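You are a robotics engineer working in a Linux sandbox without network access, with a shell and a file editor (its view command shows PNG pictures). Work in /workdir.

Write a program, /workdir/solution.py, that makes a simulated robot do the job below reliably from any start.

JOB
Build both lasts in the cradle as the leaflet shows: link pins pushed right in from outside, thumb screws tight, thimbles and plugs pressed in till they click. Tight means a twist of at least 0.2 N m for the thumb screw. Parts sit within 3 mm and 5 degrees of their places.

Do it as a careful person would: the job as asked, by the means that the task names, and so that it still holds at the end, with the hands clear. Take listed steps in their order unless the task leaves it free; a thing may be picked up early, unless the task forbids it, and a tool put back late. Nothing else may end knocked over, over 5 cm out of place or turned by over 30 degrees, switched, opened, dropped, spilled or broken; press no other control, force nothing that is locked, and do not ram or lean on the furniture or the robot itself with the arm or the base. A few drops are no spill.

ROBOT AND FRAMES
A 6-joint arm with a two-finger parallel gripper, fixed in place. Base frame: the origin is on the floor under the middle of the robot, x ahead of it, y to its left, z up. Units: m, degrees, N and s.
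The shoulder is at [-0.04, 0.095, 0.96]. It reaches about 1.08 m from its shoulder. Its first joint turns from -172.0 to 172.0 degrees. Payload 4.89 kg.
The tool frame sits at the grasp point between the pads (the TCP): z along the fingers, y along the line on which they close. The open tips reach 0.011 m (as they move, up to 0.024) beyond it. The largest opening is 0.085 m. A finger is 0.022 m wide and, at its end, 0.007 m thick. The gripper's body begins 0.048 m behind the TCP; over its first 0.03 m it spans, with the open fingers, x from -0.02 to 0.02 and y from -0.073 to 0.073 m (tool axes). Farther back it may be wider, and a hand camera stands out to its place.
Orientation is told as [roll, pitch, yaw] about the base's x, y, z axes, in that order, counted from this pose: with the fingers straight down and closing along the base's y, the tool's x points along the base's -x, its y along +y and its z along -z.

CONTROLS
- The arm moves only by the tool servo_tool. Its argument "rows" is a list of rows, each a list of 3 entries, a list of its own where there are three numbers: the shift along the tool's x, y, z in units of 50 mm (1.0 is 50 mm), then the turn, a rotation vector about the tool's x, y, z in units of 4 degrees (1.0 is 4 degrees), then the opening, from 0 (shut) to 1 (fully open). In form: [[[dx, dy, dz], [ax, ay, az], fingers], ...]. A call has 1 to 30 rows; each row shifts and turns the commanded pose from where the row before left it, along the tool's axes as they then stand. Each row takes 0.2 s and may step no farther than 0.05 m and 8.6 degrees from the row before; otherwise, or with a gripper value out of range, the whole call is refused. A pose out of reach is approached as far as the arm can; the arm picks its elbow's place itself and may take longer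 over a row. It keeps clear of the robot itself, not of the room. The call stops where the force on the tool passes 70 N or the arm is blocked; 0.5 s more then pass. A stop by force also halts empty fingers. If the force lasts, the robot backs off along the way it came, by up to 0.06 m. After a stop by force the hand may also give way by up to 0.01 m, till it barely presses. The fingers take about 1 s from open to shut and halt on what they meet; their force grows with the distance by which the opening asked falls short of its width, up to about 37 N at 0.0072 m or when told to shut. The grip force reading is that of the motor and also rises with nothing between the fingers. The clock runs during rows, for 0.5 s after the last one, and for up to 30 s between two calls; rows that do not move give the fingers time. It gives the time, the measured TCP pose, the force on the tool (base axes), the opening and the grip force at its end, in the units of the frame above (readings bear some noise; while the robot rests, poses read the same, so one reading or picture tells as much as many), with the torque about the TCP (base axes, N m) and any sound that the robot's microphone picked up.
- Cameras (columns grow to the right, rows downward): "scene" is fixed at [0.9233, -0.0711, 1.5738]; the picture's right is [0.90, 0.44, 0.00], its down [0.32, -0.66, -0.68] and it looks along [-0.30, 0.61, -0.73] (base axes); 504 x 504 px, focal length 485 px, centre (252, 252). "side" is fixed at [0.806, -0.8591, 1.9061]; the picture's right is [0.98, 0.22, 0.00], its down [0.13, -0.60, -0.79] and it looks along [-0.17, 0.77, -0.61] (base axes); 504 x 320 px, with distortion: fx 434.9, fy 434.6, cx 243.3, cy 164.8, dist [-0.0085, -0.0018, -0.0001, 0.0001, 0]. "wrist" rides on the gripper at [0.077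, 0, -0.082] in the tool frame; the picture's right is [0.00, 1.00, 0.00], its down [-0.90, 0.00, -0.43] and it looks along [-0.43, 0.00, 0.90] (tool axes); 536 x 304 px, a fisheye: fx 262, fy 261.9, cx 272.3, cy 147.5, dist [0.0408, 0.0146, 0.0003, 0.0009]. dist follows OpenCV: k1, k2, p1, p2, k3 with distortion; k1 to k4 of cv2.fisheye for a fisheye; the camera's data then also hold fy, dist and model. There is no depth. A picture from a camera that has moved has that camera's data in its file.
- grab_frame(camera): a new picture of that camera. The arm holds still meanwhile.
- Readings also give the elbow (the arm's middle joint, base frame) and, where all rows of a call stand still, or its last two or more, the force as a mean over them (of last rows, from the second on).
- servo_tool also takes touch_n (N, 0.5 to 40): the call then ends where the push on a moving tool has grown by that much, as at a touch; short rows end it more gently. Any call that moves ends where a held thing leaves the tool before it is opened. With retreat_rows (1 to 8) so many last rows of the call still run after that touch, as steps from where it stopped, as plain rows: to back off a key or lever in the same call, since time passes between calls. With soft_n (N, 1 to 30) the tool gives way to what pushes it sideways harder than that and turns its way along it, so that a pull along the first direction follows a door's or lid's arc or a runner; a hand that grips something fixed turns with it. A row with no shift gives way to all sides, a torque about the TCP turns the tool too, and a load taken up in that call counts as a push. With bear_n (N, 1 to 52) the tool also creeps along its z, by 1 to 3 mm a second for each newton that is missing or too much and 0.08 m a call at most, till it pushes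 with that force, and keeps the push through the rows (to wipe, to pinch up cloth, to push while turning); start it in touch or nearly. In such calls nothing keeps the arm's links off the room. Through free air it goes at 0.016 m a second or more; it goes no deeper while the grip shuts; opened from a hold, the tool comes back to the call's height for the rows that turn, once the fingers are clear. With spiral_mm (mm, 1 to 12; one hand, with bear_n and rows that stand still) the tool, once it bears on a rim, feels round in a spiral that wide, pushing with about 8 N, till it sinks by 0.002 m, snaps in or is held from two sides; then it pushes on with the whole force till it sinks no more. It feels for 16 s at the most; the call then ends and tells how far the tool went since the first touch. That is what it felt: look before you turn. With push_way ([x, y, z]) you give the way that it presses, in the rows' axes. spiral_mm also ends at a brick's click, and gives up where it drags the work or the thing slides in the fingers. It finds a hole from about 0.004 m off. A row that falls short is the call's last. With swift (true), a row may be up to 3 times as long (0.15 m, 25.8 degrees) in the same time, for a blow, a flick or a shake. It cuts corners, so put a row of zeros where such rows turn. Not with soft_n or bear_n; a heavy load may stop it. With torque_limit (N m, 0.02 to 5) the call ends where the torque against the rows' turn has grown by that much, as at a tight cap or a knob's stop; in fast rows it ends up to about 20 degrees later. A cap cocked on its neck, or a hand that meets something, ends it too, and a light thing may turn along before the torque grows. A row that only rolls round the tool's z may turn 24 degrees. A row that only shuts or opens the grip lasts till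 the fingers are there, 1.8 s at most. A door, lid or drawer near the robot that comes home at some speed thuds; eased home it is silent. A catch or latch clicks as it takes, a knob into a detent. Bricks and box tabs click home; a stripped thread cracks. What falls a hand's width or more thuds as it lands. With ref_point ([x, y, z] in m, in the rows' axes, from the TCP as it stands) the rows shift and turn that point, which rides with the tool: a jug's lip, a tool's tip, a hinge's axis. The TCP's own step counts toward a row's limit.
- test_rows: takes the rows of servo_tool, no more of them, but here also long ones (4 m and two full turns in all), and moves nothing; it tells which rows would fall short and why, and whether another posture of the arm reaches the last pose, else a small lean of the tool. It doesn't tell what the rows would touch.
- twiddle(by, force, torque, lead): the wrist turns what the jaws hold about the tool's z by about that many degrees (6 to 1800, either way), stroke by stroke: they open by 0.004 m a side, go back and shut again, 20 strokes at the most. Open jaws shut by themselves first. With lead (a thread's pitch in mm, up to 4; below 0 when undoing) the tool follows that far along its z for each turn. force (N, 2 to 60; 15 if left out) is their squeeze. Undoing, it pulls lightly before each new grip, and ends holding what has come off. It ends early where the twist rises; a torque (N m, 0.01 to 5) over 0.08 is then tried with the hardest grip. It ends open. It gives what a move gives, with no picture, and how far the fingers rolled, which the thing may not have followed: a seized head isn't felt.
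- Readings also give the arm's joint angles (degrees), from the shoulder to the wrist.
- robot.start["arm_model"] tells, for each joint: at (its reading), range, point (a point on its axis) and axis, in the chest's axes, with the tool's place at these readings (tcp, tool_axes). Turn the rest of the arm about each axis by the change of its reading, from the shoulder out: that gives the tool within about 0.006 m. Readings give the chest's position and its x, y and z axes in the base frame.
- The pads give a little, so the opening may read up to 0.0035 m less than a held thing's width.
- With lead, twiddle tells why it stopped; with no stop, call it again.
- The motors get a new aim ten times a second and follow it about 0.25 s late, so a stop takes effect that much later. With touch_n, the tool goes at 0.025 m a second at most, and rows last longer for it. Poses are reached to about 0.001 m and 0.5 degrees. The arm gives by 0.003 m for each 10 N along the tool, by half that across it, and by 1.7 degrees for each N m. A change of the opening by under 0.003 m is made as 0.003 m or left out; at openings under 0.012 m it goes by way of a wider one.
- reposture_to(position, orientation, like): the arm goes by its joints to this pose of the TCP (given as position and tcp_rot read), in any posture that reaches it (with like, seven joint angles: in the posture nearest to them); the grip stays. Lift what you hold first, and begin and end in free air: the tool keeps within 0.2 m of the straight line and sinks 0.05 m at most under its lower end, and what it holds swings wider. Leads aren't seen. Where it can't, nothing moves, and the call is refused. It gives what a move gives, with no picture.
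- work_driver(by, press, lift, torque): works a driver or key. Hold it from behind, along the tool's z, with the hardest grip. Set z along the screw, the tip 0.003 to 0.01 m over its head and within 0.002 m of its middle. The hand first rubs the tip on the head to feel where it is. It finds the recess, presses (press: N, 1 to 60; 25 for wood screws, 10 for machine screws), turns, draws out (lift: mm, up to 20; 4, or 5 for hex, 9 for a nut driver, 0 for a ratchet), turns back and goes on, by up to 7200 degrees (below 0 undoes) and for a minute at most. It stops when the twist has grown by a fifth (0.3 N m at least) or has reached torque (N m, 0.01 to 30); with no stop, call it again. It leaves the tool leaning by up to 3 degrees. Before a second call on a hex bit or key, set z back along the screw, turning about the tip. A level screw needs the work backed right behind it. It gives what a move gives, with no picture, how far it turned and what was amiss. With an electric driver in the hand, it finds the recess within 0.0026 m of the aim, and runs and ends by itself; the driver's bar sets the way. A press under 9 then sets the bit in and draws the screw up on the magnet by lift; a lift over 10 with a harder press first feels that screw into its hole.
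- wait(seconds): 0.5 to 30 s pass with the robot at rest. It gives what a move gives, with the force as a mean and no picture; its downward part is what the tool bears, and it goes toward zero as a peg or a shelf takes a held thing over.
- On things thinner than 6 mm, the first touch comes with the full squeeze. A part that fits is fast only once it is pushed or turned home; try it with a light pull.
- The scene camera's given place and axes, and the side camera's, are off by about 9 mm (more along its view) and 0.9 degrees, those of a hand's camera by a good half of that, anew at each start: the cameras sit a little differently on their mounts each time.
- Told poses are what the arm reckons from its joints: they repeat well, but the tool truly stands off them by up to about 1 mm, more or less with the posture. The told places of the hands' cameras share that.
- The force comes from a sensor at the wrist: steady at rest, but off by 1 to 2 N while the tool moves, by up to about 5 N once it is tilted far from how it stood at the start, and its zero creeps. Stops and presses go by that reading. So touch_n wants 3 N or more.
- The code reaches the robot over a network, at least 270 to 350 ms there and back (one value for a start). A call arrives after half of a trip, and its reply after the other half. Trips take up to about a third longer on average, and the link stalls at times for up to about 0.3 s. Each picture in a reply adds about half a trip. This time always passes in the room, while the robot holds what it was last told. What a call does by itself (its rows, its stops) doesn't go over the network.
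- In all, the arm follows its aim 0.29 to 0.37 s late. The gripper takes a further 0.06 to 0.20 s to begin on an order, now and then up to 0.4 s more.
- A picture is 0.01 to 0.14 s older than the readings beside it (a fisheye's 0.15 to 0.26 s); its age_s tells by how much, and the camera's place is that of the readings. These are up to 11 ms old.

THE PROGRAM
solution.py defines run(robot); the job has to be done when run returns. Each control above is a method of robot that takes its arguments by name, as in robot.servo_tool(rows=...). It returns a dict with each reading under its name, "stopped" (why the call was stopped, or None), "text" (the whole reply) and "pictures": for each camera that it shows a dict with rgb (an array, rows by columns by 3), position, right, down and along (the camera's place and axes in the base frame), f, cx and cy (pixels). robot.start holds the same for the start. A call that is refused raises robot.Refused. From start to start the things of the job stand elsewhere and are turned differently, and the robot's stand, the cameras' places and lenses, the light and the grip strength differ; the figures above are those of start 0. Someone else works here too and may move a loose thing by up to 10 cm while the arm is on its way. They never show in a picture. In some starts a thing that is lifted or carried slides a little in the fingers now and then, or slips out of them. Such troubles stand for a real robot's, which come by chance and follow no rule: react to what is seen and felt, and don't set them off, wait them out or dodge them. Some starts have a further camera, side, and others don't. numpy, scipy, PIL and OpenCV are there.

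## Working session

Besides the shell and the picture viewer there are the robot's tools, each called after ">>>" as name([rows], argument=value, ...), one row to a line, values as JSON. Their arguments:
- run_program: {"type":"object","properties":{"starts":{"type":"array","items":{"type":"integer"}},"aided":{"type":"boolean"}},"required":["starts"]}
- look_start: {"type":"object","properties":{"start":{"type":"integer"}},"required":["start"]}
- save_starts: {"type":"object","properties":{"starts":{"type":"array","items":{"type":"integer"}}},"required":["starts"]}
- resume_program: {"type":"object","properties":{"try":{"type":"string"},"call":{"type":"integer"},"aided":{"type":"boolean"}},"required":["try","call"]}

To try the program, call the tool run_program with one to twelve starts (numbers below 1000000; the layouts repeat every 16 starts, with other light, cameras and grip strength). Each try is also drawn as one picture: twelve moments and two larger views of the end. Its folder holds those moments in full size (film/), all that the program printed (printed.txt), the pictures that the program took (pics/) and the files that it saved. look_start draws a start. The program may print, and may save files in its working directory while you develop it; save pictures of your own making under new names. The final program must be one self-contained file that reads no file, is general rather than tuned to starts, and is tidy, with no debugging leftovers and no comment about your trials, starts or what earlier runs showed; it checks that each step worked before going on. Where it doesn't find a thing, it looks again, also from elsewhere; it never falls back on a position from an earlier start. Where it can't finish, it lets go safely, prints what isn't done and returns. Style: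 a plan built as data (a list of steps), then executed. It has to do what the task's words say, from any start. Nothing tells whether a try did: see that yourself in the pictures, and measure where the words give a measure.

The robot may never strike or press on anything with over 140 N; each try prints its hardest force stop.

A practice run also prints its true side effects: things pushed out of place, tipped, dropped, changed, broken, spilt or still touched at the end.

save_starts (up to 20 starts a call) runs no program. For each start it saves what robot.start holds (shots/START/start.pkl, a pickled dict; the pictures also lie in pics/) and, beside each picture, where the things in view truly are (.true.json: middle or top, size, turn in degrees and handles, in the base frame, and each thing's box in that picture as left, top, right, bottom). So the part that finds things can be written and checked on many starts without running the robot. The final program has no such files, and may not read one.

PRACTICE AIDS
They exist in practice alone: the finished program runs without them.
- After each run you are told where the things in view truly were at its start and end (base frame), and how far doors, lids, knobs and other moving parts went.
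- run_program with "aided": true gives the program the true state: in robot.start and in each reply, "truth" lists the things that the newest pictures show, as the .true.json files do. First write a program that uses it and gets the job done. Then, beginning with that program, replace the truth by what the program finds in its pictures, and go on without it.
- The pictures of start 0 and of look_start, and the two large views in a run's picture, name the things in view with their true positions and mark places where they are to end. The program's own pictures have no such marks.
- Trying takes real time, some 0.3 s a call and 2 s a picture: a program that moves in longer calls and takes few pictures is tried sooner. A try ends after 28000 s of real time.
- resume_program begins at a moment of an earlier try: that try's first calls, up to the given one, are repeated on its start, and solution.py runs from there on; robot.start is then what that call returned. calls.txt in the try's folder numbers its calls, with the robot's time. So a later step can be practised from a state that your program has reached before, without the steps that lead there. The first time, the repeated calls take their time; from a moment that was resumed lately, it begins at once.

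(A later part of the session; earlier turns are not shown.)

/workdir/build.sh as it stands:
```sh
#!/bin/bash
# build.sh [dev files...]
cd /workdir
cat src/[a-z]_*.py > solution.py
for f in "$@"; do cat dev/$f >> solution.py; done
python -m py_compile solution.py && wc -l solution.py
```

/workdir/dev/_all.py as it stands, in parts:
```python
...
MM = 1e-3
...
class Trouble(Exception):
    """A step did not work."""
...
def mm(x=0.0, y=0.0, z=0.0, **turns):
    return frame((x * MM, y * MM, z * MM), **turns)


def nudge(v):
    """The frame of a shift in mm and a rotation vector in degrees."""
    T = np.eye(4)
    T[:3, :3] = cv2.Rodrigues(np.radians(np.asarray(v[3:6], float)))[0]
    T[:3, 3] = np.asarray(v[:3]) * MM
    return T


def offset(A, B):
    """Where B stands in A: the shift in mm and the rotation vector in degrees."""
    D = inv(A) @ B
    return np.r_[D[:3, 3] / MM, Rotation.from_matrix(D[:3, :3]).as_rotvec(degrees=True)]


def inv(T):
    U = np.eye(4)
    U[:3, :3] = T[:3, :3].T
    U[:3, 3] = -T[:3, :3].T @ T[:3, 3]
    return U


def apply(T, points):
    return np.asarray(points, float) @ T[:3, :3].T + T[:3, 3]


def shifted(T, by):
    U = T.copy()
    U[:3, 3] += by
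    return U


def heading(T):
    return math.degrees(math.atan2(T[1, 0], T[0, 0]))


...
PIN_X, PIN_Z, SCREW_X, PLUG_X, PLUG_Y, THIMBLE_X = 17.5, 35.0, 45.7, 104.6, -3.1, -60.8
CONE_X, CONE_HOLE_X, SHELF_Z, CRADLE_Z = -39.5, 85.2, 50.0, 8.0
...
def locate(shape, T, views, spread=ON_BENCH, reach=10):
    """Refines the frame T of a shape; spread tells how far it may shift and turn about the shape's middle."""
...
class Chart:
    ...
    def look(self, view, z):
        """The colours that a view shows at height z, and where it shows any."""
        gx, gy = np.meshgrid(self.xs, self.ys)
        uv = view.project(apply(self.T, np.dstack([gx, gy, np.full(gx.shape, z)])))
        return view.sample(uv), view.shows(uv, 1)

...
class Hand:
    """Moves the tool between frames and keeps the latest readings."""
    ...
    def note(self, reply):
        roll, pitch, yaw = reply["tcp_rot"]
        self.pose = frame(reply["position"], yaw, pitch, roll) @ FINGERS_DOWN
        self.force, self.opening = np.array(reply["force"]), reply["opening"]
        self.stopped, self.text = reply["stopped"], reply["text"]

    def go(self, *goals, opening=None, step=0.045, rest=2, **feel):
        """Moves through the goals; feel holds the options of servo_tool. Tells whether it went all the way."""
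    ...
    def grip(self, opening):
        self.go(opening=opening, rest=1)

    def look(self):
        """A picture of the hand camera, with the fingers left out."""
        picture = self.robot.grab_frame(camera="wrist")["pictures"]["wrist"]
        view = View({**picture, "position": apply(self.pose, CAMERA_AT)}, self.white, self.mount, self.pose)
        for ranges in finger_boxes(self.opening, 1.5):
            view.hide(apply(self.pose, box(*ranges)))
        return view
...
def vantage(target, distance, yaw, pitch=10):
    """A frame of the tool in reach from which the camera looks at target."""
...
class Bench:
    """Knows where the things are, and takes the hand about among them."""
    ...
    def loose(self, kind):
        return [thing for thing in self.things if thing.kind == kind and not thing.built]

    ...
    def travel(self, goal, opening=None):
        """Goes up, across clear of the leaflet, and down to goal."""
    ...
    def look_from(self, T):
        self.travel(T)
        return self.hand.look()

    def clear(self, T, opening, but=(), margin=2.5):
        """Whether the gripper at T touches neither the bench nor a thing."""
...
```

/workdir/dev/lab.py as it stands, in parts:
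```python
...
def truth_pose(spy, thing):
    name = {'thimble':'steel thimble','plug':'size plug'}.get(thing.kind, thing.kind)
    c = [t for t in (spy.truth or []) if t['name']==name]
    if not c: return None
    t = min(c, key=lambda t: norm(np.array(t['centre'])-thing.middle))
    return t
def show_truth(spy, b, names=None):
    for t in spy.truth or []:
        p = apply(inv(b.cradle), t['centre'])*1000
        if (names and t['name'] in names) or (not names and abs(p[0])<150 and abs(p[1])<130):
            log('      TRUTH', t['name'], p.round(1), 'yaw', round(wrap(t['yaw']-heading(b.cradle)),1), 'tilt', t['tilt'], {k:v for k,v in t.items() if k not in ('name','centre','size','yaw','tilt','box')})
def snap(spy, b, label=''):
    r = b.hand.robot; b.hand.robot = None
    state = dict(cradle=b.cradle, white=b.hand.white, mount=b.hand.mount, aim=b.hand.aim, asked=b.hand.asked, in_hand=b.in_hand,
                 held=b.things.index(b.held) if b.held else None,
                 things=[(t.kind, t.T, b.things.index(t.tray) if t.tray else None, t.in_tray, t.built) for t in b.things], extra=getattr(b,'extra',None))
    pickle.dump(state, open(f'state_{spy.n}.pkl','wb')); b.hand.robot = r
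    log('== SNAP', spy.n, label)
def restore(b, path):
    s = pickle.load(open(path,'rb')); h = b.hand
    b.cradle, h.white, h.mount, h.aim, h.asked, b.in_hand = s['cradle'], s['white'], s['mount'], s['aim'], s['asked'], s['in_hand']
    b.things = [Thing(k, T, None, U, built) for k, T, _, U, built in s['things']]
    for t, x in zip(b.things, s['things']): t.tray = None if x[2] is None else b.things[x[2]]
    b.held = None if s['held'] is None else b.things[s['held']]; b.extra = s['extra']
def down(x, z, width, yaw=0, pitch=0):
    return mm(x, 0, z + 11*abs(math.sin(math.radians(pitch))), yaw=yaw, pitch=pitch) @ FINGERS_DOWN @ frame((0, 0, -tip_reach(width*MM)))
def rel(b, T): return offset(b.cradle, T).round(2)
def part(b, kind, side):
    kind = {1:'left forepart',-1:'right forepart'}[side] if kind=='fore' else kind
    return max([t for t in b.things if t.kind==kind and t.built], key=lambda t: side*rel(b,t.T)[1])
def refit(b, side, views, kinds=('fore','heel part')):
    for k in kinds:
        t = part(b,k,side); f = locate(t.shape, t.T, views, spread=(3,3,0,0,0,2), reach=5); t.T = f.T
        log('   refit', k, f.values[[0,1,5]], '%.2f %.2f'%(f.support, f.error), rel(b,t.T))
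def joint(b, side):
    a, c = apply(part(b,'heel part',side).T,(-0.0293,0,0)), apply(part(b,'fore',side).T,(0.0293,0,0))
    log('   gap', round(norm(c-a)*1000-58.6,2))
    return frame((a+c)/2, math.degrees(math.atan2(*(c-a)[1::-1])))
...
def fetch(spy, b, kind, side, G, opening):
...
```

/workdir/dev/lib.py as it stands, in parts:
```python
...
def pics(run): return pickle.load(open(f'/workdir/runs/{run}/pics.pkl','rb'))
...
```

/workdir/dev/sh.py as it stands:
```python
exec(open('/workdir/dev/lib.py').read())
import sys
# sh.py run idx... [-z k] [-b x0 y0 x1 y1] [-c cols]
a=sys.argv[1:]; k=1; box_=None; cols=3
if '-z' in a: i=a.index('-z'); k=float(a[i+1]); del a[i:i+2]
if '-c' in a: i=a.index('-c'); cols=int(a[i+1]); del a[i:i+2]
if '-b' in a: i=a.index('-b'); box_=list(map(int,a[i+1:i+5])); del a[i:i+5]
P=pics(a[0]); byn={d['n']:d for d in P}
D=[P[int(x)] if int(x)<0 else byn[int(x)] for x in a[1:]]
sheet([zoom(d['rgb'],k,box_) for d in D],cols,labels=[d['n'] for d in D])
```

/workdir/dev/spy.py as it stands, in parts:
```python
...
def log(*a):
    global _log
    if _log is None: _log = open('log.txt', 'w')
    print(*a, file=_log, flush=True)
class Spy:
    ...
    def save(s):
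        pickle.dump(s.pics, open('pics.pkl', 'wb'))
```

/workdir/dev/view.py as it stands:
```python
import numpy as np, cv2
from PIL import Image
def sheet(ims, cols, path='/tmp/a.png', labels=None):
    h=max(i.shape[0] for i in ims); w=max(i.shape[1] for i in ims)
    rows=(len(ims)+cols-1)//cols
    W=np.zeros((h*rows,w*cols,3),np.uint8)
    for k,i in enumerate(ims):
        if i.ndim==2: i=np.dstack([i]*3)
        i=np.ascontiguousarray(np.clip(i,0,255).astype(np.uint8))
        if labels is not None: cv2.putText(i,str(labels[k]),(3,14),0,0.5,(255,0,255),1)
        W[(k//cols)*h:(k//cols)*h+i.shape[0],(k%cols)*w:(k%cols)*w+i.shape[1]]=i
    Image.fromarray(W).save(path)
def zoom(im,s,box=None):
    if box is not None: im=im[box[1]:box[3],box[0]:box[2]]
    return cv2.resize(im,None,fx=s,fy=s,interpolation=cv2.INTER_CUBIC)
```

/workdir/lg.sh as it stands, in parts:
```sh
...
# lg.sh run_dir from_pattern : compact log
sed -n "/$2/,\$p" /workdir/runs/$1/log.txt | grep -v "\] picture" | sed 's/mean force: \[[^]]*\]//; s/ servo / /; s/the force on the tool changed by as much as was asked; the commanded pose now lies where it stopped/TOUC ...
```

View /tmp/a.png

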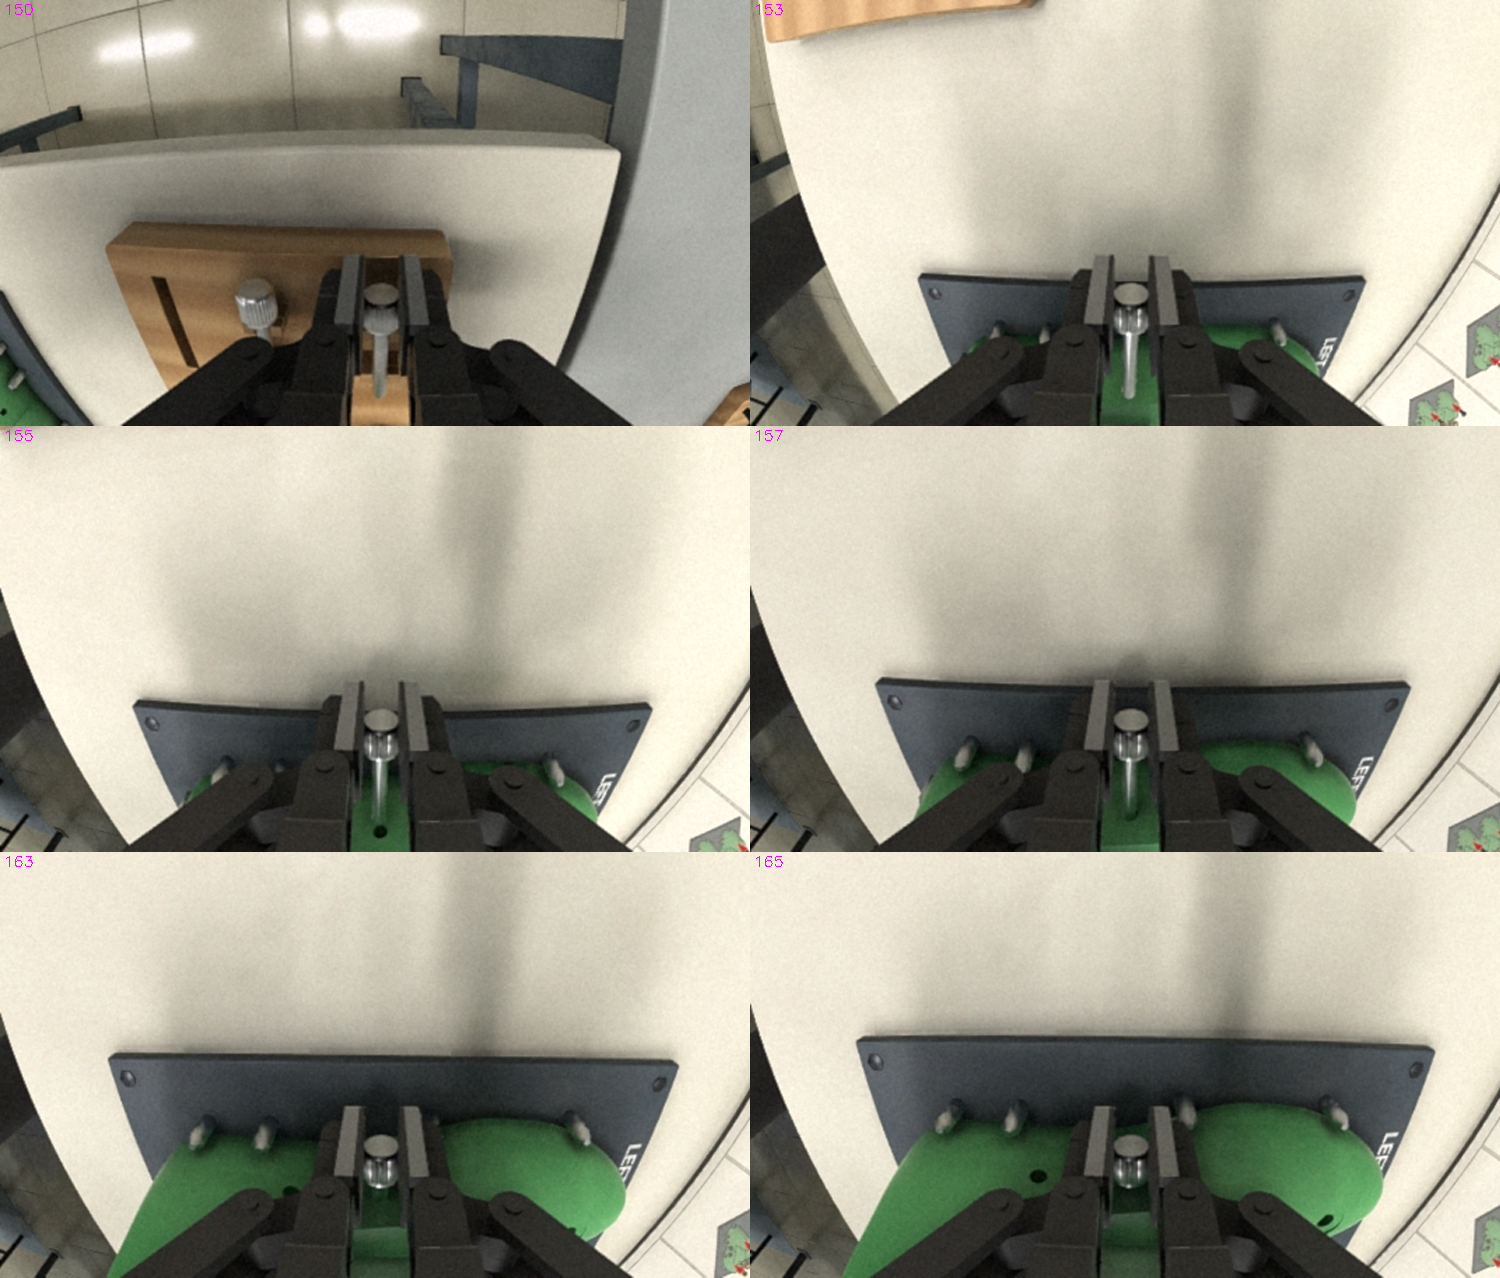

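```bash
cd /workdir; cat >> dev/lab.py <<'EOF'
def pin(spy, b, side, kind):
    h = b.hand
    host = part(b, kind, side)
    x, half = (PIN_X, 25.8) if kind == 'fore' else (-PIN_X, 24.4)
    def seat(): return host.T @ mm(x, side*(half+14), PIN_Z, yaw=-90*side) @ mm(pitch=-90)
    thing = fetch(spy, b, 'link pin', side, mm(pitch=90) @ down(-1.5, -8, 14), 0.024)
    at = lambda out, up=0: shifted(seat() @ mm(z=out) @ inv(b.in_hand), Z*up*MM)
    b.travel(at(54)); v = h.look()
    ok = h.go(at(-4), step=0.005, touch_n=8)
    log('   pin at', offset(seat(), h.pose @ b.in_hand), 'F', h.force @ seat()[:3,:3]); h.look(); show_truth(spy, b, ['link pin'])
    if offset(seat(), h.pose @ b.in_hand)[2] > 6: raise Trouble('pin stuck')
    h.go(at(-10), step=0.001, touch_n=20)
    log('   pin at', offset(seat(), h.pose @ b.in_hand), 'F', h.force @ seat()[:3,:3])
    h.grip(0.024); b.held = None; thing.built = True; thing.T = seat()
    h.go(shifted(h.aim, Z*0.03)); h.look(); show_truth(spy, b, ['link pin']); snap(spy, b, 'pin')
def cone(spy, b, side):
    h = b.hand; G = down(38, 8, 41); opening = 0.062
    J = joint(b, side); v = b.look_from(vantage(apply(J,(0,0,0.05)), 0.16, heading(J), 15)); refit(b, side, [v])
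    thing = max(b.loose('cone block'), key=lambda t: side*rel(b, t.T)[1])
    goal = joint(b, side) @ mm(CONE_X, 0, SHELF_Z)
    b.travel(shifted(thing.T @ G, Z*0.10), opening=opening); v = h.look()
    f = locate(thing.shape, thing.T, [v]); log('hover fit', f.values, f.support, f.error); thing.T = f.T
    log('  est', thing.middle*1000, heading(thing.T), truth_pose(spy, thing), 'clear', b.clear(thing.T@G, opening, [thing]))
    if f.support < 0.6: raise Trouble('moved')
    h.go(shifted(thing.T @ G, Z*0.05), rest=0)
    h.go(thing.T @ G, touch_n=6)
    h.grip(0); v = h.look()
    f = locate(thing.shape, thing.T, [v], spread=(3,3,0,0,0,3), reach=6); log('gripped', f.values, f.support, f.error)
    thing.T = f.T
    b.held, b.in_hand = thing, inv(h.pose) @ thing.T
    f0 = locate(thing.shape, h.pose @ b.in_hand, [v], spread=(5,3,5,3,5,3)); log('in hand0', f0.values, f0.support, f0.error, f0.doubt)
    b.travel(shifted(goal @ inv(b.in_hand), Z*0.06)); v = h.look()
    f = locate(thing.shape, h.pose @ b.in_hand, [v], spread=(5,3,5,3,5,3)); log('in hand', f.values, f.support, f.error, 'slide', f.values-f0.values)
    back = goal @ mm(3) 
    h.go(shifted(back @ inv(b.in_hand), Z*0.048), rest=0)
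    h.go(shifted(back @ inv(b.in_hand), Z*0.022), touch_n=7); h.look()
    h.go(shifted(goal @ mm(-4) @ inv(b.in_hand), Z*0.022), step=0.001, touch_n=4); log('rear touch', offset(goal, h.pose @ b.in_hand))
    h.go(shifted(goal @ inv(b.in_hand), Z*0.020)); h.look()
    h.go(shifted(goal @ inv(b.in_hand), -Z*0.004), touch_n=7)
    log('placed at', offset(goal, h.pose @ b.in_hand)); h.look()
    if offset(goal, h.pose @ b.in_hand)[2] > 2: raise Trouble('cone stuck')
    h.grip(opening); b.held = None; thing.built = True; thing.T = goal
    h.go(shifted(h.aim, Z*0.08)); v = h.look()
    f = locate(thing.shape, goal, [v], spread=(5,5,0,0,0,3)); log('after', f.values, f.support, f.error)
    show_truth(spy, b, [thing.kind]); snap(spy, b, thing.kind)
EOF
cat > dev/ex8.py <<'EOF'
def run(robot):
    spy = Spy(robot, 144); b = Bench(Hand(spy)); h = b.hand
    try:
        restore(b, '/workdir/runs/011_start1/state_144.pkl')
        for side in (1, -1):
            for kind in ('fore', 'heel part'): pin(spy, b, side, kind)
        for side in (1, -1): cone(spy, b, side)
    except Exception: log(traceback.format_exc()); print(traceback.format_exc())
    finally: spy.save()
EOF
sed -i "s/if (names and t\['name'\] in names) or (not names and abs(p\[0\])<150 and abs(p\[1\])<130):/if (not names or t['name'] in names) and abs(p[0])<150 and abs(p[1])<130:/" dev/lab.py
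sed -i 's/stopped where/&/' lg.sh; sed -i 's/s\/, \/,\/g;/s\/the force on the tool changed by as much as was asked; the commanded pose now lies on[^\/]*\/TOUCH2\/; s\/, \/,\/g;/' lg.sh; cat lg.sh; grep -m1 "stopped in" runs/012_start1/log.txt | cut -c150-
./build.sh spy.py lab.py ex8.py
```

```text
#!/bin/bash
# lg.sh run_dir from_pattern : compact log
sed -n "/$2/,\$p" /workdir/runs/$1/log.txt | grep -v "\] picture" | sed 's/mean force: \[[^]]*\]//; s/ servo / /; s/the force on the tool changed by as much as was asked; the commanded pose now lies where it stopped/TOUCH/; s/the force on the tool changed by as much as was asked; the commanded pose now lies on[^/]*/TOUCH2/; s/, /,/g; s/  */ /g' | cut -c1-${3:-230}
row 8: the force on the tool changed by as much as was asked; the commanded pose now lies on the row's line, as far along as the tool got
1017 solution.py
```

>>> resume_program(try="011_start1", call=144, aided=true)

```text
start 1: the program ran to its end; ended at 351 s after 41 calls; force stops 0; side effects: last pin r1 is still touched; picture: runs/013_start1/film.png
truly, at the start (base frame, m): left forepart middle [0.365, 0.751, 0.768], turned 54.0 degrees; heel part middle [0.228, 0.633, 0.787], turned 48.0 degrees; cone block middle [0.265, 0.864, 0.763], turned 69.0 degrees; link plate middle [0.14, 0.673, 0.772], turned 43.0 degrees; link pin middle [0.068, 0.738, 0.774], turned -47.0 degrees; link pin middle [0.1, 0.705, 0.774], turned -47.0 degrees; right forepart middle [0.65, 0.45, 0.768], turned 53.0 degrees; heel part middle [0.534, 0.324, 0.787], turned 30.0 degrees; cone block middle [0.79, 0.401, 0.763], turned 55.0 degrees; link plate middle [0.718, 0.164, 0.772], turned 56.0 degrees; link pin middle [0.634, 0.212, 0.774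], turned -34.0 degrees; link pin middle [0.672, 0.186, 0.774], turned -34.0 degrees; thumb screw middle [0.13, 0.793, 0.774], turned -47.0 degrees; steel thimble middle [0.162, 0.759, 0.764], turned -47.0 degrees; size plug middle [0.193, 0.726, 0.763], turned -47.0 degrees; thumb screw middle [0.682, 0.278, 0.774], turned -34.0 degrees
truly, at the end (base frame, m): left forepart middle [0.458, 0.647, 0.776], turned 46.0 degrees; heel part middle [0.369, 0.56, 0.795], turned 42.0 degrees; cone block middle [0.265, 0.864, 0.763], turned 69.0 degrees; link plate middle [0.405, 0.593, 0.792], turned 45.0 degrees; link pin middle [0.409, 0.614, 0.783], turned -134.0 degrees; link pin middle [0.384, 0.587, 0.783], turned -136.0 degrees; right forepart middle [0.541, 0.564, 0.776], turned 44.0 degrees; heel part middle [0.454, 0.476, 0.795], turned 46.0 degrees; cone block middle [0.79, 0.401, 0.763], turned 55.0 degrees; link plate middle [0.487, 0.511, 0.792], turned 46.0 degrees; link pin middle [0.634, 0.212, 0.774], turned -34.0 degrees; link pin middle [0.54, 0.482, 0.782], turned 45.0 degrees; thumb screw middle [0.13, 0.793, 0.774], turned -47.0 degrees; steel thimble middle [0.162, 0.759, 0.764], turned -47.0 degrees; size plug middle [0.192, 0.726, 0.763], turned -46.0 degrees; thumb screw middle [0.682, 0.278, 0.774], turned -34.0 degrees
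Traceback (most recent call last):
  File "solution.py", line 1014, in run
    for kind in ('fore', 'heel part'): pin(spy, b, side, kind)
                                       ~~~^^^^^^^^^^^^^^^^^^^^
  File "solution.py", line 974, in pin
    if offset(seat(), h.pose @ b.in_hand)[2] > 6: raise Trouble('pin stuck')
                                                  ^^^^^^^^^^^^^^^^^^^^^^^^^^
<run_path>.Trouble: pin stuck
```

```bash
cd /workdir; ./lg.sh 013_start1 "." 200 | grep -v "^tray\| own\| est"; cd dev; python -c "
exec(open('lib.py').read())
print([d['n'] for d in pics('013_start1')])"; python sh.py 013_start1 153 155 158 167 169 172 183 185 -z 2.5 -b 190 170 350 304 -c 4
```

```text
 [145] 278s 17 p=[44.8,716.7,889.9] r=[0.1,-0.2,43.5] F=[-0.6,0.0,0.0] M=[0.0,-0.09,0.01] o=24.0 g=0.0 
 [147] 280s 2 p=[43.6,716.4,815.3] r=[0.1,-0.2,43.5] F=[-0.2,0.1,-0.1] M=[-0.02,-0.04,0.01] o=24.0 g=0.0 
 [148] 282s 3 {'touch_n': 6} p=[44.3,715.9,790.0] r=[0.1,-0.2,43.5] F=[-0.5,0.2,0.3] M=[-0.04,-0.07,0.01] o=24.0 g=0.1 
 [149] 284s 1 p=[44.3,715.9,790.1] r=[0.1,-0.2,43.5] F=[-0.9,0.3,0.2] M=[-0.02,-0.1,0.03] o=13.2 g=32.8 
 [151] 286s 3 p=[44.3,717.0,814.7] r=[0.1,-0.2,43.5] F=[-0.5,-0.1,-1.4] M=[0.02,-0.06,0.0] o=13.2 g=33.2 
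 [152] 291s 21 p=[347.0,674.6,799.1] r=[0.2,-0.1,-45.1] F=[-0.3,-0.1,-0.4] M=[-0.01,-0.02,0.01] o=13.2 g=32.7 
 [154] 295s 14 {'touch_n': 8} p=[384.1,636.4,800.0] r=[0.3,0.4,-45.1] F=[-1.6,1.3,-0.7] M=[-0.03,-0.07,0.05] o=13.2 g=32.7 / stopped in row 14: TOUCH2
 pin at [ 0.68 -0.46 0.95 0.23 0.6 -0.2 ] F [-0.7 -0.22 2.05]
 TRUTH link pin [-9.9 69.1 35.6] yaw 179.9 tilt 90 {'foot_top_z': [0.776,0.792]}
 [156] 299s 13 {'touch_n': 20} p=[384.7,635.8,800.4] r=[0.0,0.3,-45.0] F=[-2.2,1.8,0.7] M=[-0.04,-0.05,0.0] o=13.2 g=33.4 stopped in row 11: TOUCH2
 pin at [ 1.08 -0.54 0.07 0.33 0.5 0.1 ] F [ 0.7 -0.29 2.83]
 [157] 300s 1 p=[385.0,635.2,799.9] r=[0.2,-0.2,-45.5] F=[-0.6,0.6,-0.2] M=[-0.09,-0.07,-0.01] o=24.0 g=0.1 
 [158] 302s 3 p=[384.7,634.8,829.5] r=[0.2,-0.2,-45.5] F=[-0.3,-0.1,-0.7] M=[-0.03,-0.06,0.0] o=24.0 g=0.2 
 TRUTH link pin [-9.9 69.1 34.6] yaw -179.1 tilt 90 {'foot_top_z': [0.775,0.791]}
== SNAP 159 pin
 [160] 307s 19 p=[75.9,684.7,888.1] r=[-0.4,-0.3,43.5] F=[-0.3,0.0,-0.2] M=[0.02,-0.03,0.01] o=24.0 g=0.1 
 [162] 309s 2 p=[76.6,683.2,815.4] r=[-0.5,-0.2,43.5] F=[-0.4,-0.3,0.0] M=[0.06,-0.06,0.0] o=24.0 g=0.1 
 [163] 311s 3 {'touch_n': 6} p=[76.6,683.7,790.3] r=[0.0,0.1,43.0] F=[-0.3,0.0,0.2] M=[-0.01,-0.03,0.03] o=24.0 g=0.0 
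 [164] 313s 1 p=[76.6,683.7,790.4] r=[0.0,0.1,43.0] F=[-0.5,-0.2,0.0] M=[0.04,-0.05,0.03] o=13.2 g=33.0 
 [166] 315s 3 p=[76.7,683.4,815.2] r=[0.0,0.1,43.0] F=[-0.3,0.1,-1.0] M=[-0.05,-0.07,-0.02] o=13.2 g=33.2 
 [167] 320s 21 p=[326.1,648.8,800.3] r=[0.2,0.0,-46.2] F=[-0.8,0.1,-0.2] M=[-0.02,-0.13,0.01] o=13.2 g=32.4 
 [169] 324s 14 {'touch_n': 8} p=[362.2,610.5,800.6] r=[0.3,0.5,-46.2] F=[-1.2,1.6,-0.6] M=[-0.03,-0.08,0.01] o=13.2 g=32.7 / stopped in row 14: TOUCH2
 pin at [ 0.99 -0.84 1.73 0. 0.4 -0.3 ] F [-0.6 0.26 1.98]
 TRUTH link pin [-8.5 69.1 34.6] yaw -179.1 tilt 90 {'foot_top_z': [0.775,0.791]}
 TRUTH link pin [-45.2 67.8 35.6] yaw 177.9 tilt 90 {'foot_top_z': [0.775,0.792]}
 [171] 327s 14 {'touch_n': 20} p=[362.9,610.6,800.6] r=[0.0,0.4,-46.2] F=[-2.2,2.1,0.3] M=[0.01,-0.09,-0.01] o=13.2 g=33.0 stopped in row 10: TOUCH2
 pin at [ 1. -0.35 1.28 0. 0.3 -0. ] F [ 0.3 -0.11 3.04]
 [172] 329s 1 p=[362.5,609.6,800.5] r=[0.0,0.4,-46.2] F=[-0.6,0.5,-0.3] M=[-0.09,-0.07,0.0] o=24.0 g=0.0 
 [173] 330s 3 p=[362.7,609.8,830.0] r=[-0.2,0.2,-46.1] F=[-0.6,0.1,-0.4] M=[-0.01,-0.07,-0.01] o=24.0 g=0.1 
 TRUTH link pin [-8.5 69.1 34.6] yaw -179.1 tilt 90 {'foot_top_z': [0.775,0.791]}
 TRUTH link pin [-45.2 67.8 34.6] yaw 178.9 tilt 90 {'foot_top_z': [0.775,0.791]}
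== SNAP 174 pin
 [175] 336s 20 p=[654.7,160.1,893.0] r=[-0.2,0.0,56.1] F=[-0.5,0.1,-0.2] M=[-0.02,-0.06,0.0] o=24.0 g=0.0 
 [177] 338s 2 p=[654.2,159.9,815.6] r=[-0.1,0.1,56.1] F=[-0.9,0.4,-0.1] M=[-0.05,-0.11,0.0] o=24.0 g=0.0 
 [178] 340s 3 {'touch_n': 6} p=[654.2,160.0,790.6] r=[-0.2,0.1,56.1] F=[-0.5,0.0,0.0] M=[0.0,-0.07,0.01] o=24.0 g=0.0 
 [179] 341s 1 p=[654.2,160.0,790.6] r=[-0.2,0.0,56.1] F=[-0.7,0.0,0.2] M=[-0.01,-0.08,0.02] o=13.2 g=33.0 
 [181] 343s 3 p=[654.1,160.1,815.7] r=[-0.2,0.1,56.1] F=[-0.5,-0.3,-1.2] M=[0.05,-0.07,-0.01] o=13.2 g=32.7 
 [182] 348s 19 p=[567.5,454.0,798.8] r=[-0.2,0.4,135.0] F=[-0.2,-0.4,0.2] M=[0.06,-0.02,0.0] o=13.2 g=32.8 
 [184] 350s 14 {'touch_n': 8} p=[562.1,460.0,799.1] r=[-0.2,0.7,135.0] F=[0.9,-1.5,-0.5] M=[0.02,-0.07,0.02] o=13.2 g=32.9 stopped in row 4: TOUCH2
 pin at [-0.72 0.6 46.48 -0.12 0.7 -0. ] F [-0.5 0.43 1.7 ]
 TRUTH link pin [-8.5 69.1 34.6] yaw -179.1 tilt 90 {'foot_top_z': [0.775,0.791]}
 TRUTH link pin [-45.2 67.8 34.6] yaw 178.9 tilt 90 {'foot_top_z': [0.775,0.791]}
 TRUTH link pin [ -9.6 -116.9 33.6] yaw -0.1 tilt 90 {'foot_top_z': [0.774,0.79]}
Traceback (most recent call last):
 File "solution.py",line 1014,in run
 for kind in ('fore','heel part'): pin(spy,b,side,kind)
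 ~~~^^^^^^^^^^^^^^^^^^^^
 File "solution.py",line 974,in pin
 if offset(seat(),h.pose @ b.in_hand)[2] > 6: raise Trouble('pin stuck')
 ^^^^^^^^^^^^^^^^^^^^^^^^^^
<run_path>.Trouble: pin stuck

[146, 150, 153, 155, 159, 161, 165, 168, 170, 174, 176, 180, 183, 185]Traceback (most recent call last):
  File "/workdir/dev/sh.py", line 9, in <module>
    D=[P[int(x)] if int(x)<0 else byn[int(x)] for x in a[1:]]
                                  ~~~^^^^^^^^
KeyError: 158
```

View /tmp/a.png

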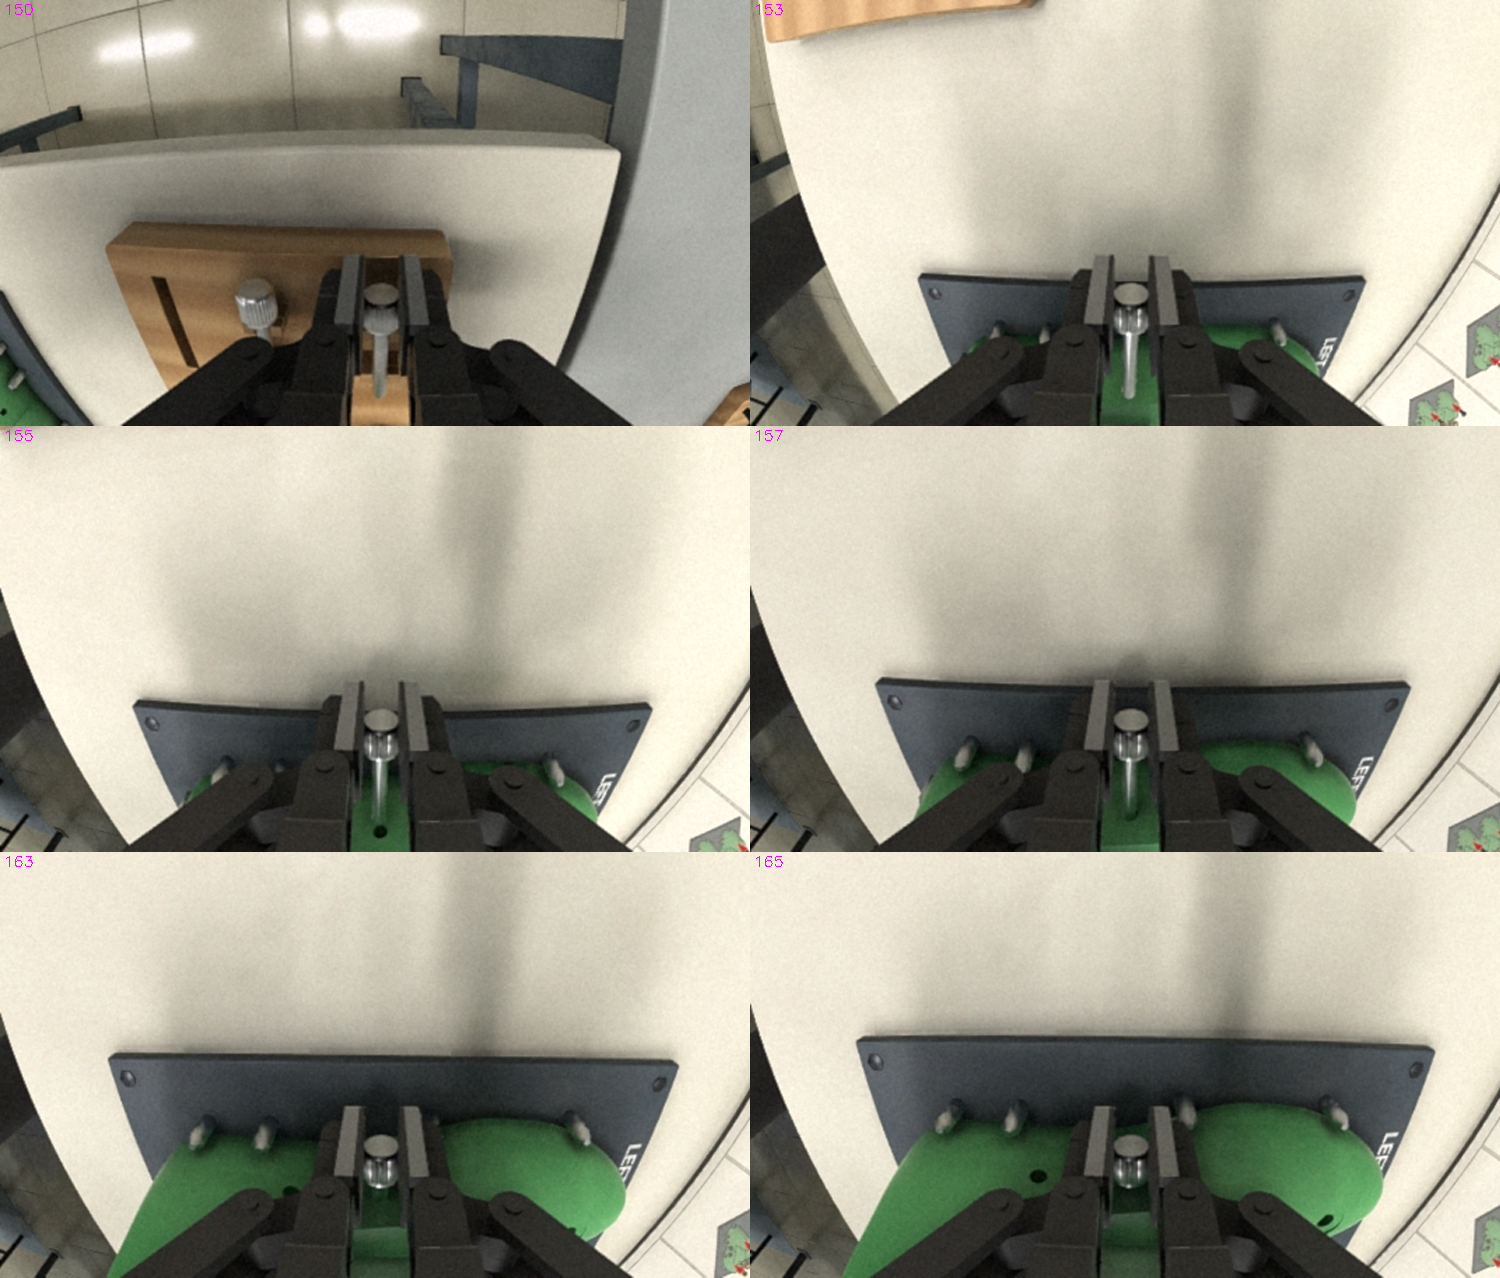

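```bash
cd /workdir/dev; python sh.py 013_start1 153 155 159 168 170 174 183 185 -z 3 -b 210 170 335 304 -c 4
```

```text
(no output)
```

View /tmp/a.png

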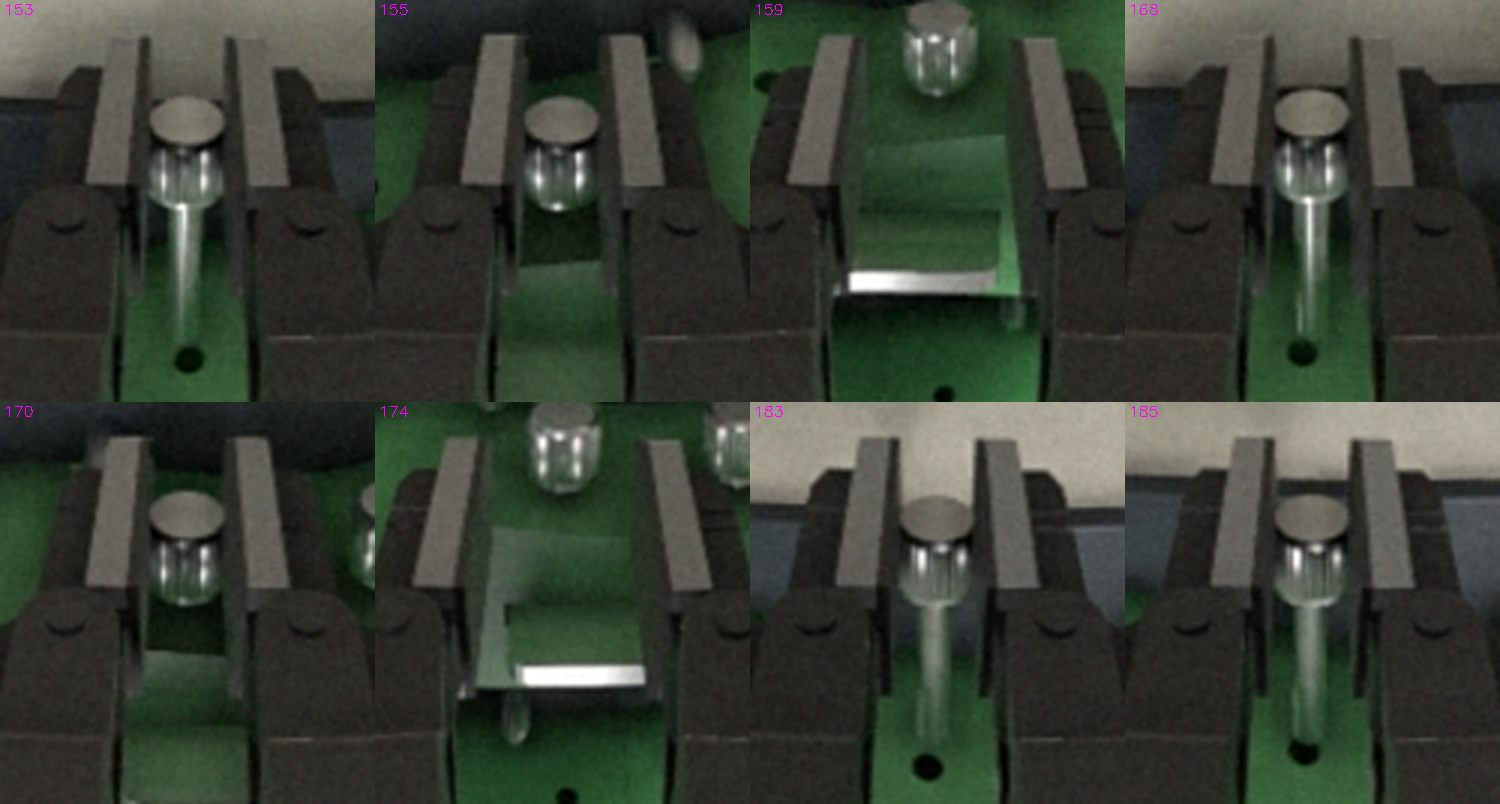

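```bash
cd /workdir; cat > dev/ex9.py <<'EOF'
def run(robot):
    spy = Spy(robot, 144, verbose=False); h = Hand(spy)
    A = h.pose.copy(); aim = A.copy()
    def step(v, n=2, **kw):
        nonlocal aim
        v = np.array(v, float); aim = aim @ nudge(v)
        rows = [[(v[:3]/50).tolist(), (v[3:]/4).tolist(), 0.3]] + [[[0,0,0],[0,0,0],0.3]]*n
        rep = spy.servo_tool(rows=rows, **kw); h.note(rep)
        log(v, 'aim', offset(A, aim), 'got', offset(A, h.pose), np.array(rep['position'])*1000, rep['tcp_rot'])
    for k in range(8): step((0,0,0.3,0,0,0))
    for k in range(4): step((0,0,-0.3,0,0,0))
    for k in range(6): step((0,0.3,0,0,0,0))
    for k in range(6): step((0,0,0,0,0.2,0))
    for k in range(3): step((0,0,0,0,0,0))
    for k in range(3): step((10,0,0,0,0,0)); step((-10,0,0,0,0,0))
    for k in range(3): step((0,0,0.3,0,0,0), touch_n=8)
    for k in range(2): step((10,0,0,0,0,0), touch_n=8); step((-10,0,0,0,0,0), touch_n=8)
    for k in range(4): step((0,0,0.3,0,0,0), soft_n=20)
EOF
./build.sh spy.py lab.py ex9.py
```

```text
1026 solution.py
```

>>> resume_program(try="011_start1", call=144)

```text
start 1: the program ran to its end; ended at 342 s after 44 calls; force stops 0; side effects: none; picture: runs/014_start1/film.png
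truly, at the start (base frame, m): left forepart middle [0.365, 0.751, 0.768], turned 54.0 degrees; heel part middle [0.228, 0.633, 0.787], turned 48.0 degrees; cone block middle [0.265, 0.864, 0.763], turned 69.0 degrees; link plate middle [0.14, 0.673, 0.772], turned 43.0 degrees; link pin middle [0.068, 0.738, 0.774], turned -47.0 degrees; link pin middle [0.1, 0.705, 0.774], turned -47.0 degrees; right forepart middle [0.65, 0.45, 0.768], turned 53.0 degrees; heel part middle [0.534, 0.324, 0.787], turned 30.0 degrees; cone block middle [0.79, 0.401, 0.763], turned 55.0 degrees; link plate middle [0.718, 0.164, 0.772], turned 56.0 degrees; link pin middle [0.634, 0.212, 0.774], turned -34.0 degrees; link pin middle [0.672, 0.186, 0.774], turned -34.0 degrees; thumb screw middle [0.13, 0.793, 0.774], turned -47.0 degrees; steel thimble middle [0.162, 0.759, 0.764], turned -47.0 degrees; size plug middle [0.193, 0.726, 0.763], turned -47.0 degrees; thumb screw middle [0.682, 0.278, 0.774], turned -34.0 degrees
truly, at the end (base frame, m): left forepart middle [0.457, 0.647, 0.776], turned 45.0 degrees; heel part middle [0.37, 0.561, 0.795], turned 44.0 degrees; cone block middle [0.265, 0.864, 0.763], turned 69.0 degrees; link plate middle [0.404, 0.594, 0.792], turned 45.0 degrees; link pin middle [0.068, 0.738, 0.774], turned -47.0 degrees; link pin middle [0.1, 0.705, 0.774], turned -47.0 degrees; right forepart middle [0.54, 0.564, 0.776], turned 45.0 degrees; heel part middle [0.455, 0.476, 0.795], turned 45.0 degrees; cone block middle [0.79, 0.401, 0.763], turned 55.0 degrees; link plate middle [0.488, 0.509, 0.792], turned 46.0 degrees; link pin middle [0.634, 0.212, 0.774], turned -34.0 degrees; link pin middle [0.672, 0.186, 0.774], turned -34.0 degrees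; thumb screw middle [0.13, 0.793, 0.774], turned -47.0 degrees; steel thimble middle [0.162, 0.759, 0.764], turned -47.0 degrees; size plug middle [0.192, 0.726, 0.763], turned -47.0 degrees; thumb screw middle [0.682, 0.278, 0.774], turned -34.0 degrees
```

```bash
cd /workdir; cat runs/014_start1/log.txt | sed 's/  */ /g'
```

```text
[0. 0. 0.3 0. 0. 0. ] aim [0. 0. 0.3 0. 0. 0. ] got [0. 0. 0.1 0. 0. 0. ] [487.1 509.6 901.9] [-0.1, -0.1, 45.9]
[0. 0. 0.3 0. 0. 0. ] aim [0. 0. 0.6 0. 0. 0. ] got [0. 0. 0.1 0. 0. 0. ] [487.1 509.6 901.9] [-0.1, -0.1, 45.9]
[0. 0. 0.3 0. 0. 0. ] aim [0. 0. 0.9 0. 0. 0. ] got [-0.07 0.07 0.9 0. 0. 0. ] [487.1 509.7 901.1] [-0.1, -0.1, 45.9]
[0. 0. 0.3 0. 0. 0. ] aim [0. 0. 1.2 0. 0. 0. ] got [-0.07 0.07 0.9 0. 0. 0. ] [487.1 509.7 901.1] [-0.1, -0.1, 45.9]
[0. 0. 0.3 0. 0. 0. ] aim [0. 0. 1.5 0. 0. 0. ] got [-0.07 0.07 0.9 0. 0. 0. ] [487.1 509.7 901.1] [-0.1, -0.1, 45.9]
[0. 0. 0.3 0. 0. 0. ] aim [0. 0. 1.8 0. 0. 0. ] got [-0.07 0.07 0.9 0. 0. 0. ] [487.1 509.7 901.1] [-0.1, -0.1, 45.9]
[0. 0. 0.3 0. 0. 0. ] aim [-0. 0. 2.1 0. 0. 0. ] got [-0.07 0.07 2.1 0. 0. 0. ] [487.1 509.7 899.9] [-0.1, -0.1, 45.9]
[0. 0. 0.3 0. 0. 0. ] aim [-0. 0. 2.4 0. 0. 0. ] got [-0.07 0.07 2.1 0. 0. 0. ] [487.1 509.7 899.9] [-0.1, -0.1, 45.9]
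[ 0. 0. -0.3 0. 0. 0. ] aim [-0. 0. 2.1 0. 0. 0. ] got [-0.07 0.07 2.1 0. 0. 0. ] [487.1 509.7 899.9] [-0.1, -0.1, 45.9]
[ 0. 0. -0.3 0. 0. 0. ] aim [0. 0. 1.8 0. 0. 0. ] got [-0.07 0.07 2.1 0. 0. 0. ] [487.1 509.7 899.9] [-0.1, -0.1, 45.9]
[ 0. 0. -0.3 0. 0. 0. ] aim [0. 0. 1.5 0. 0. 0. ] got [-0. 0.14 1.2 0. 0. 0. ] [487. 509.7 900.8] [-0.1, -0.1, 45.9]
[ 0. 0. -0.3 0. 0. 0. ] aim [0. 0. 1.2 0. 0. 0. ] got [-0. 0.14 1.2 0. 0. 0. ] [487. 509.7 900.8] [-0.1, -0.1, 45.9]
[0. 0.3 0. 0. 0. 0. ] aim [0. 0.3 1.2 0. 0. 0. ] got [-0. 0.14 1.2 0. 0. 0. ] [487. 509.7 900.8] [-0.1, -0.1, 45.9]
[0. 0.3 0. 0. 0. 0. ] aim [-0. 0.6 1.2 0. 0. 0. ] got [-0. 0.14 1.2 0. 0. 0. ] [487. 509.7 900.8] [-0.1, -0.1, 45.9]
[0. 0.3 0. 0. 0. 0. ] aim [-0. 0.9 1.2 0. 0. 0. ] got [-0. 0.14 1.2 0. 0. 0. ] [487. 509.7 900.8] [-0.1, -0.1, 45.9]
[0. 0.3 0. 0. 0. 0. ] aim [-0. 1.2 1.2 0. 0. 0. ] got [0.62 0.93 1. 0. 0. 0. ] [486. 509.8 901. ] [-0.1, -0.1, 45.9]
[0. 0.3 0. 0. 0. 0. ] aim [-0. 1.5 1.2 0. 0. 0. ] got [0.7 0.86 1. 0. 0. 0. ] [486. 509.7 901. ] [-0.1, -0.1, 45.9]
[0. 0.3 0. 0. 0. 0. ] aim [-0. 1.8 1.2 0. 0. 0. ] got [0.7 0.86 1. 0. 0. 0. ] [486. 509.7 901. ] [-0.1, -0.1, 45.9]
[0. 0. 0. 0. 0.2 0. ] aim [-0. 1.8 1.2 -0. 0.2 -0. ] got [0.7 0.86 1. 0. 0. 0. ] [486. 509.7 901. ] [-0.1, -0.1, 45.9]
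[0. 0. 0. 0. 0.2 0. ] aim [-0. 1.8 1.2 0. 0.4 -0. ] got [0.7 0.86 1. 0. 0. 0. ] [486. 509.7 901. ] [-0.1, -0.1, 45.9]
[0. 0. 0. 0. 0.2 0. ] aim [-0. 1.8 1.2 0. 0.6 -0. ] got [ 0.34 0.93 0.9 -0.1 0.5 -0. ] [486.2 510. 901.1] [0.0, 0.4, 45.9]
[0. 0. 0. 0. 0.2 0. ] aim [-0. 1.8 1.2 0. 0.8 -0. ] got [ 0.34 0.93 0.9 -0.1 0.5 -0. ] [486.2 510. 901.1] [0.0, 0.4, 45.9]
[0. 0. 0. 0. 0.2 0. ] aim [-0. 1.8 1.2 0. 1. -0. ] got [ 0.27 1. 0.8 0.1 0.9 -0. ] [486.2 510.1 901.2] [-0.2, 0.8, 45.9]
[0. 0. 0. 0. 0.2 0. ] aim [-0. 1.8 1.2 0. 1.2 -0. ] got [ 0.34 0.93 0.8 0.1 0.9 -0. ] [486.2 510. 901.2] [-0.2, 0.8, 45.9]
[0. 0. 0. 0. 0. 0.] aim [-0. 1.8 1.2 0. 1.2 -0. ] got [ 0.34 0.93 0.9 0.1 0.9 -0. ] [486.2 510. 901.1] [-0.2, 0.8, 45.9]
[0. 0. 0. 0. 0. 0.] aim [-0. 1.8 1.2 0. 1.2 -0. ] got [ 0.34 0.93 0.8 0.1 0.9 -0. ] [486.2 510. 901.2] [-0.2, 0.8, 45.9]
[0. 0. 0. 0. 0. 0.] aim [-0. 1.8 1.2 0. 1.2 -0. ] got [ 0.34 0.93 0.8 0.1 0.9 -0. ] [486.2 510. 901.2] [-0.2, 0.8, 45.9]
[10. 0. 0. 0. 0. 0.] aim [10. 1.8 0.99 0. 1.2 -0. ] got [10.02 1.57 1.18 0.1 0.9 -0. ] [479. 503.5 900.8] [-0.2, 0.8, 45.9]
[-10. 0. 0. 0. 0. 0.] aim [-0. 1.8 1.2 0. 1.2 -0. ] got [ 0.26 1.42 0.8 0.1 0.9 -0. ] [485.9 510.4 901.2] [-0.2, 0.8, 45.9]
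[10. 0. 0. 0. 0. 0.] aim [10. 1.8 0.99 0. 1.2 -0. ] got [10.16 1.58 0.98 0.1 0.9 -0. ] [478.9 503.4 901. ] [-0.2, 0.8, 45.9]
[-10. 0. 0. 0. 0. 0.] aim [-0. 1.8 1.2 0. 1.2 -0. ] got [ 0.47 1.49 1.2 0.1 0.9 -0. ] [485.7 510.3 900.8] [-0.2, 0.8, 45.9]
[10. 0. 0. 0. 0. 0.] aim [10. 1.8 0.99 0. 1.2 -0. ] got [10.3 1.44 1.08 0.1 0.9 -0. ] [478.9 503.2 900.9] [-0.2, 0.8, 45.9]
[-10. 0. 0. 0. 0. 0.] aim [-0. 1.8 1.2 0. 1.2 -0. ] got [ 0.75 1.78 0.9 0.1 0.9 -0. ] [485.3 510.3 901.1] [-0.2, 0.8, 45.9]
[0. 0. 0.3 0. 0. 0. ] aim [ 0.01 1.8 1.5 0. 1.2 -0. ] got [ 0.89 1.78 0.9 0.1 0.9 -0. ] [485.2 510.2 901.1] [-0.2, 0.8, 45.9]
[0. 0. 0.3 0. 0. 0. ] aim [ 0.01 1.8 1.8 0. 1.2 -0. ] got [ 0.75 1.78 0.9 0.1 0.9 -0. ] [485.3 510.3 901.1] [-0.2, 0.8, 45.9]
[0. 0. 0.3 0. 0. 0. ] aim [ 0.02 1.8 2.1 0. 1.2 -0. ] got [ 1.04 1.5 2. 0.1 0.9 -0. ] [485.3 509.9 900. ] [-0.2, 0.8, 45.9]
[10. 0. 0. 0. 0. 0.] aim [10.02 1.8 1.89 0. 1.2 -0. ] got [ 9.95 1.5 1.98 0.1 0.9 -0. ] [479.1 503.5 900. ] [-0.2, 0.8, 45.9]
[-10. 0. 0. 0. 0. 0.] aim [ 0.02 1.8 2.1 0. 1.2 -0. ] got [ 0.68 1.71 2.3 0.1 0.9 -0. ] [485.4 510.3 899.7] [-0.2, 0.8, 45.9]
[10. 0. 0. 0. 0. 0.] aim [10.02 1.8 1.89 0. 1.2 -0. ] got [ 9.81 1.5 1.38 0.1 0.9 -0. ] [479.2 503.6 900.6] [-0.2, 0.8, 45.9]
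[-10. 0. 0. 0. 0. 0.] aim [ 0.02 1.8 2.1 0. 1.2 -0. ] got [ 0.61 1.64 1.7 0.1 0.9 -0. ] [485.5 510.3 900.3] [-0.2, 0.8, 45.9]
[0. 0. 0.3 0. 0. 0. ] aim [ 0.03 1.8 2.4 0. 1.2 -0. ] got [ 0.68 1.71 1.6 0.1 0.9 -0. ] [485.4 510.3 900.4] [-0.2, 0.8, 45.9]
[0. 0. 0.3 0. 0. 0. ] aim [ 0.03 1.8 2.7 0. 1.2 -0. ] got [ 0.4 1.57 2.8 0.1 0.9 -0. ] [485.7 510.4 899.2] [-0.2, 0.8, 45.9]
[0. 0. 0.3 0. 0. 0. ] aim [ 0.04 1.8 3. 0. 1.2 -0. ] got [ 0.4 1.57 2.8 0.1 0.9 -0. ] [485.7 510.4 899.2] [-0.2, 0.8, 45.9]
[0. 0. 0.3 0. 0. 0. ] aim [ 0.04 1.8 3.3 0. 1.2 -0. ] got [ 0.4 1.57 2.8 0.1 0.9 -0. ] [485.7 510.4 899.2] [-0.2, 0.8, 45.9]
```

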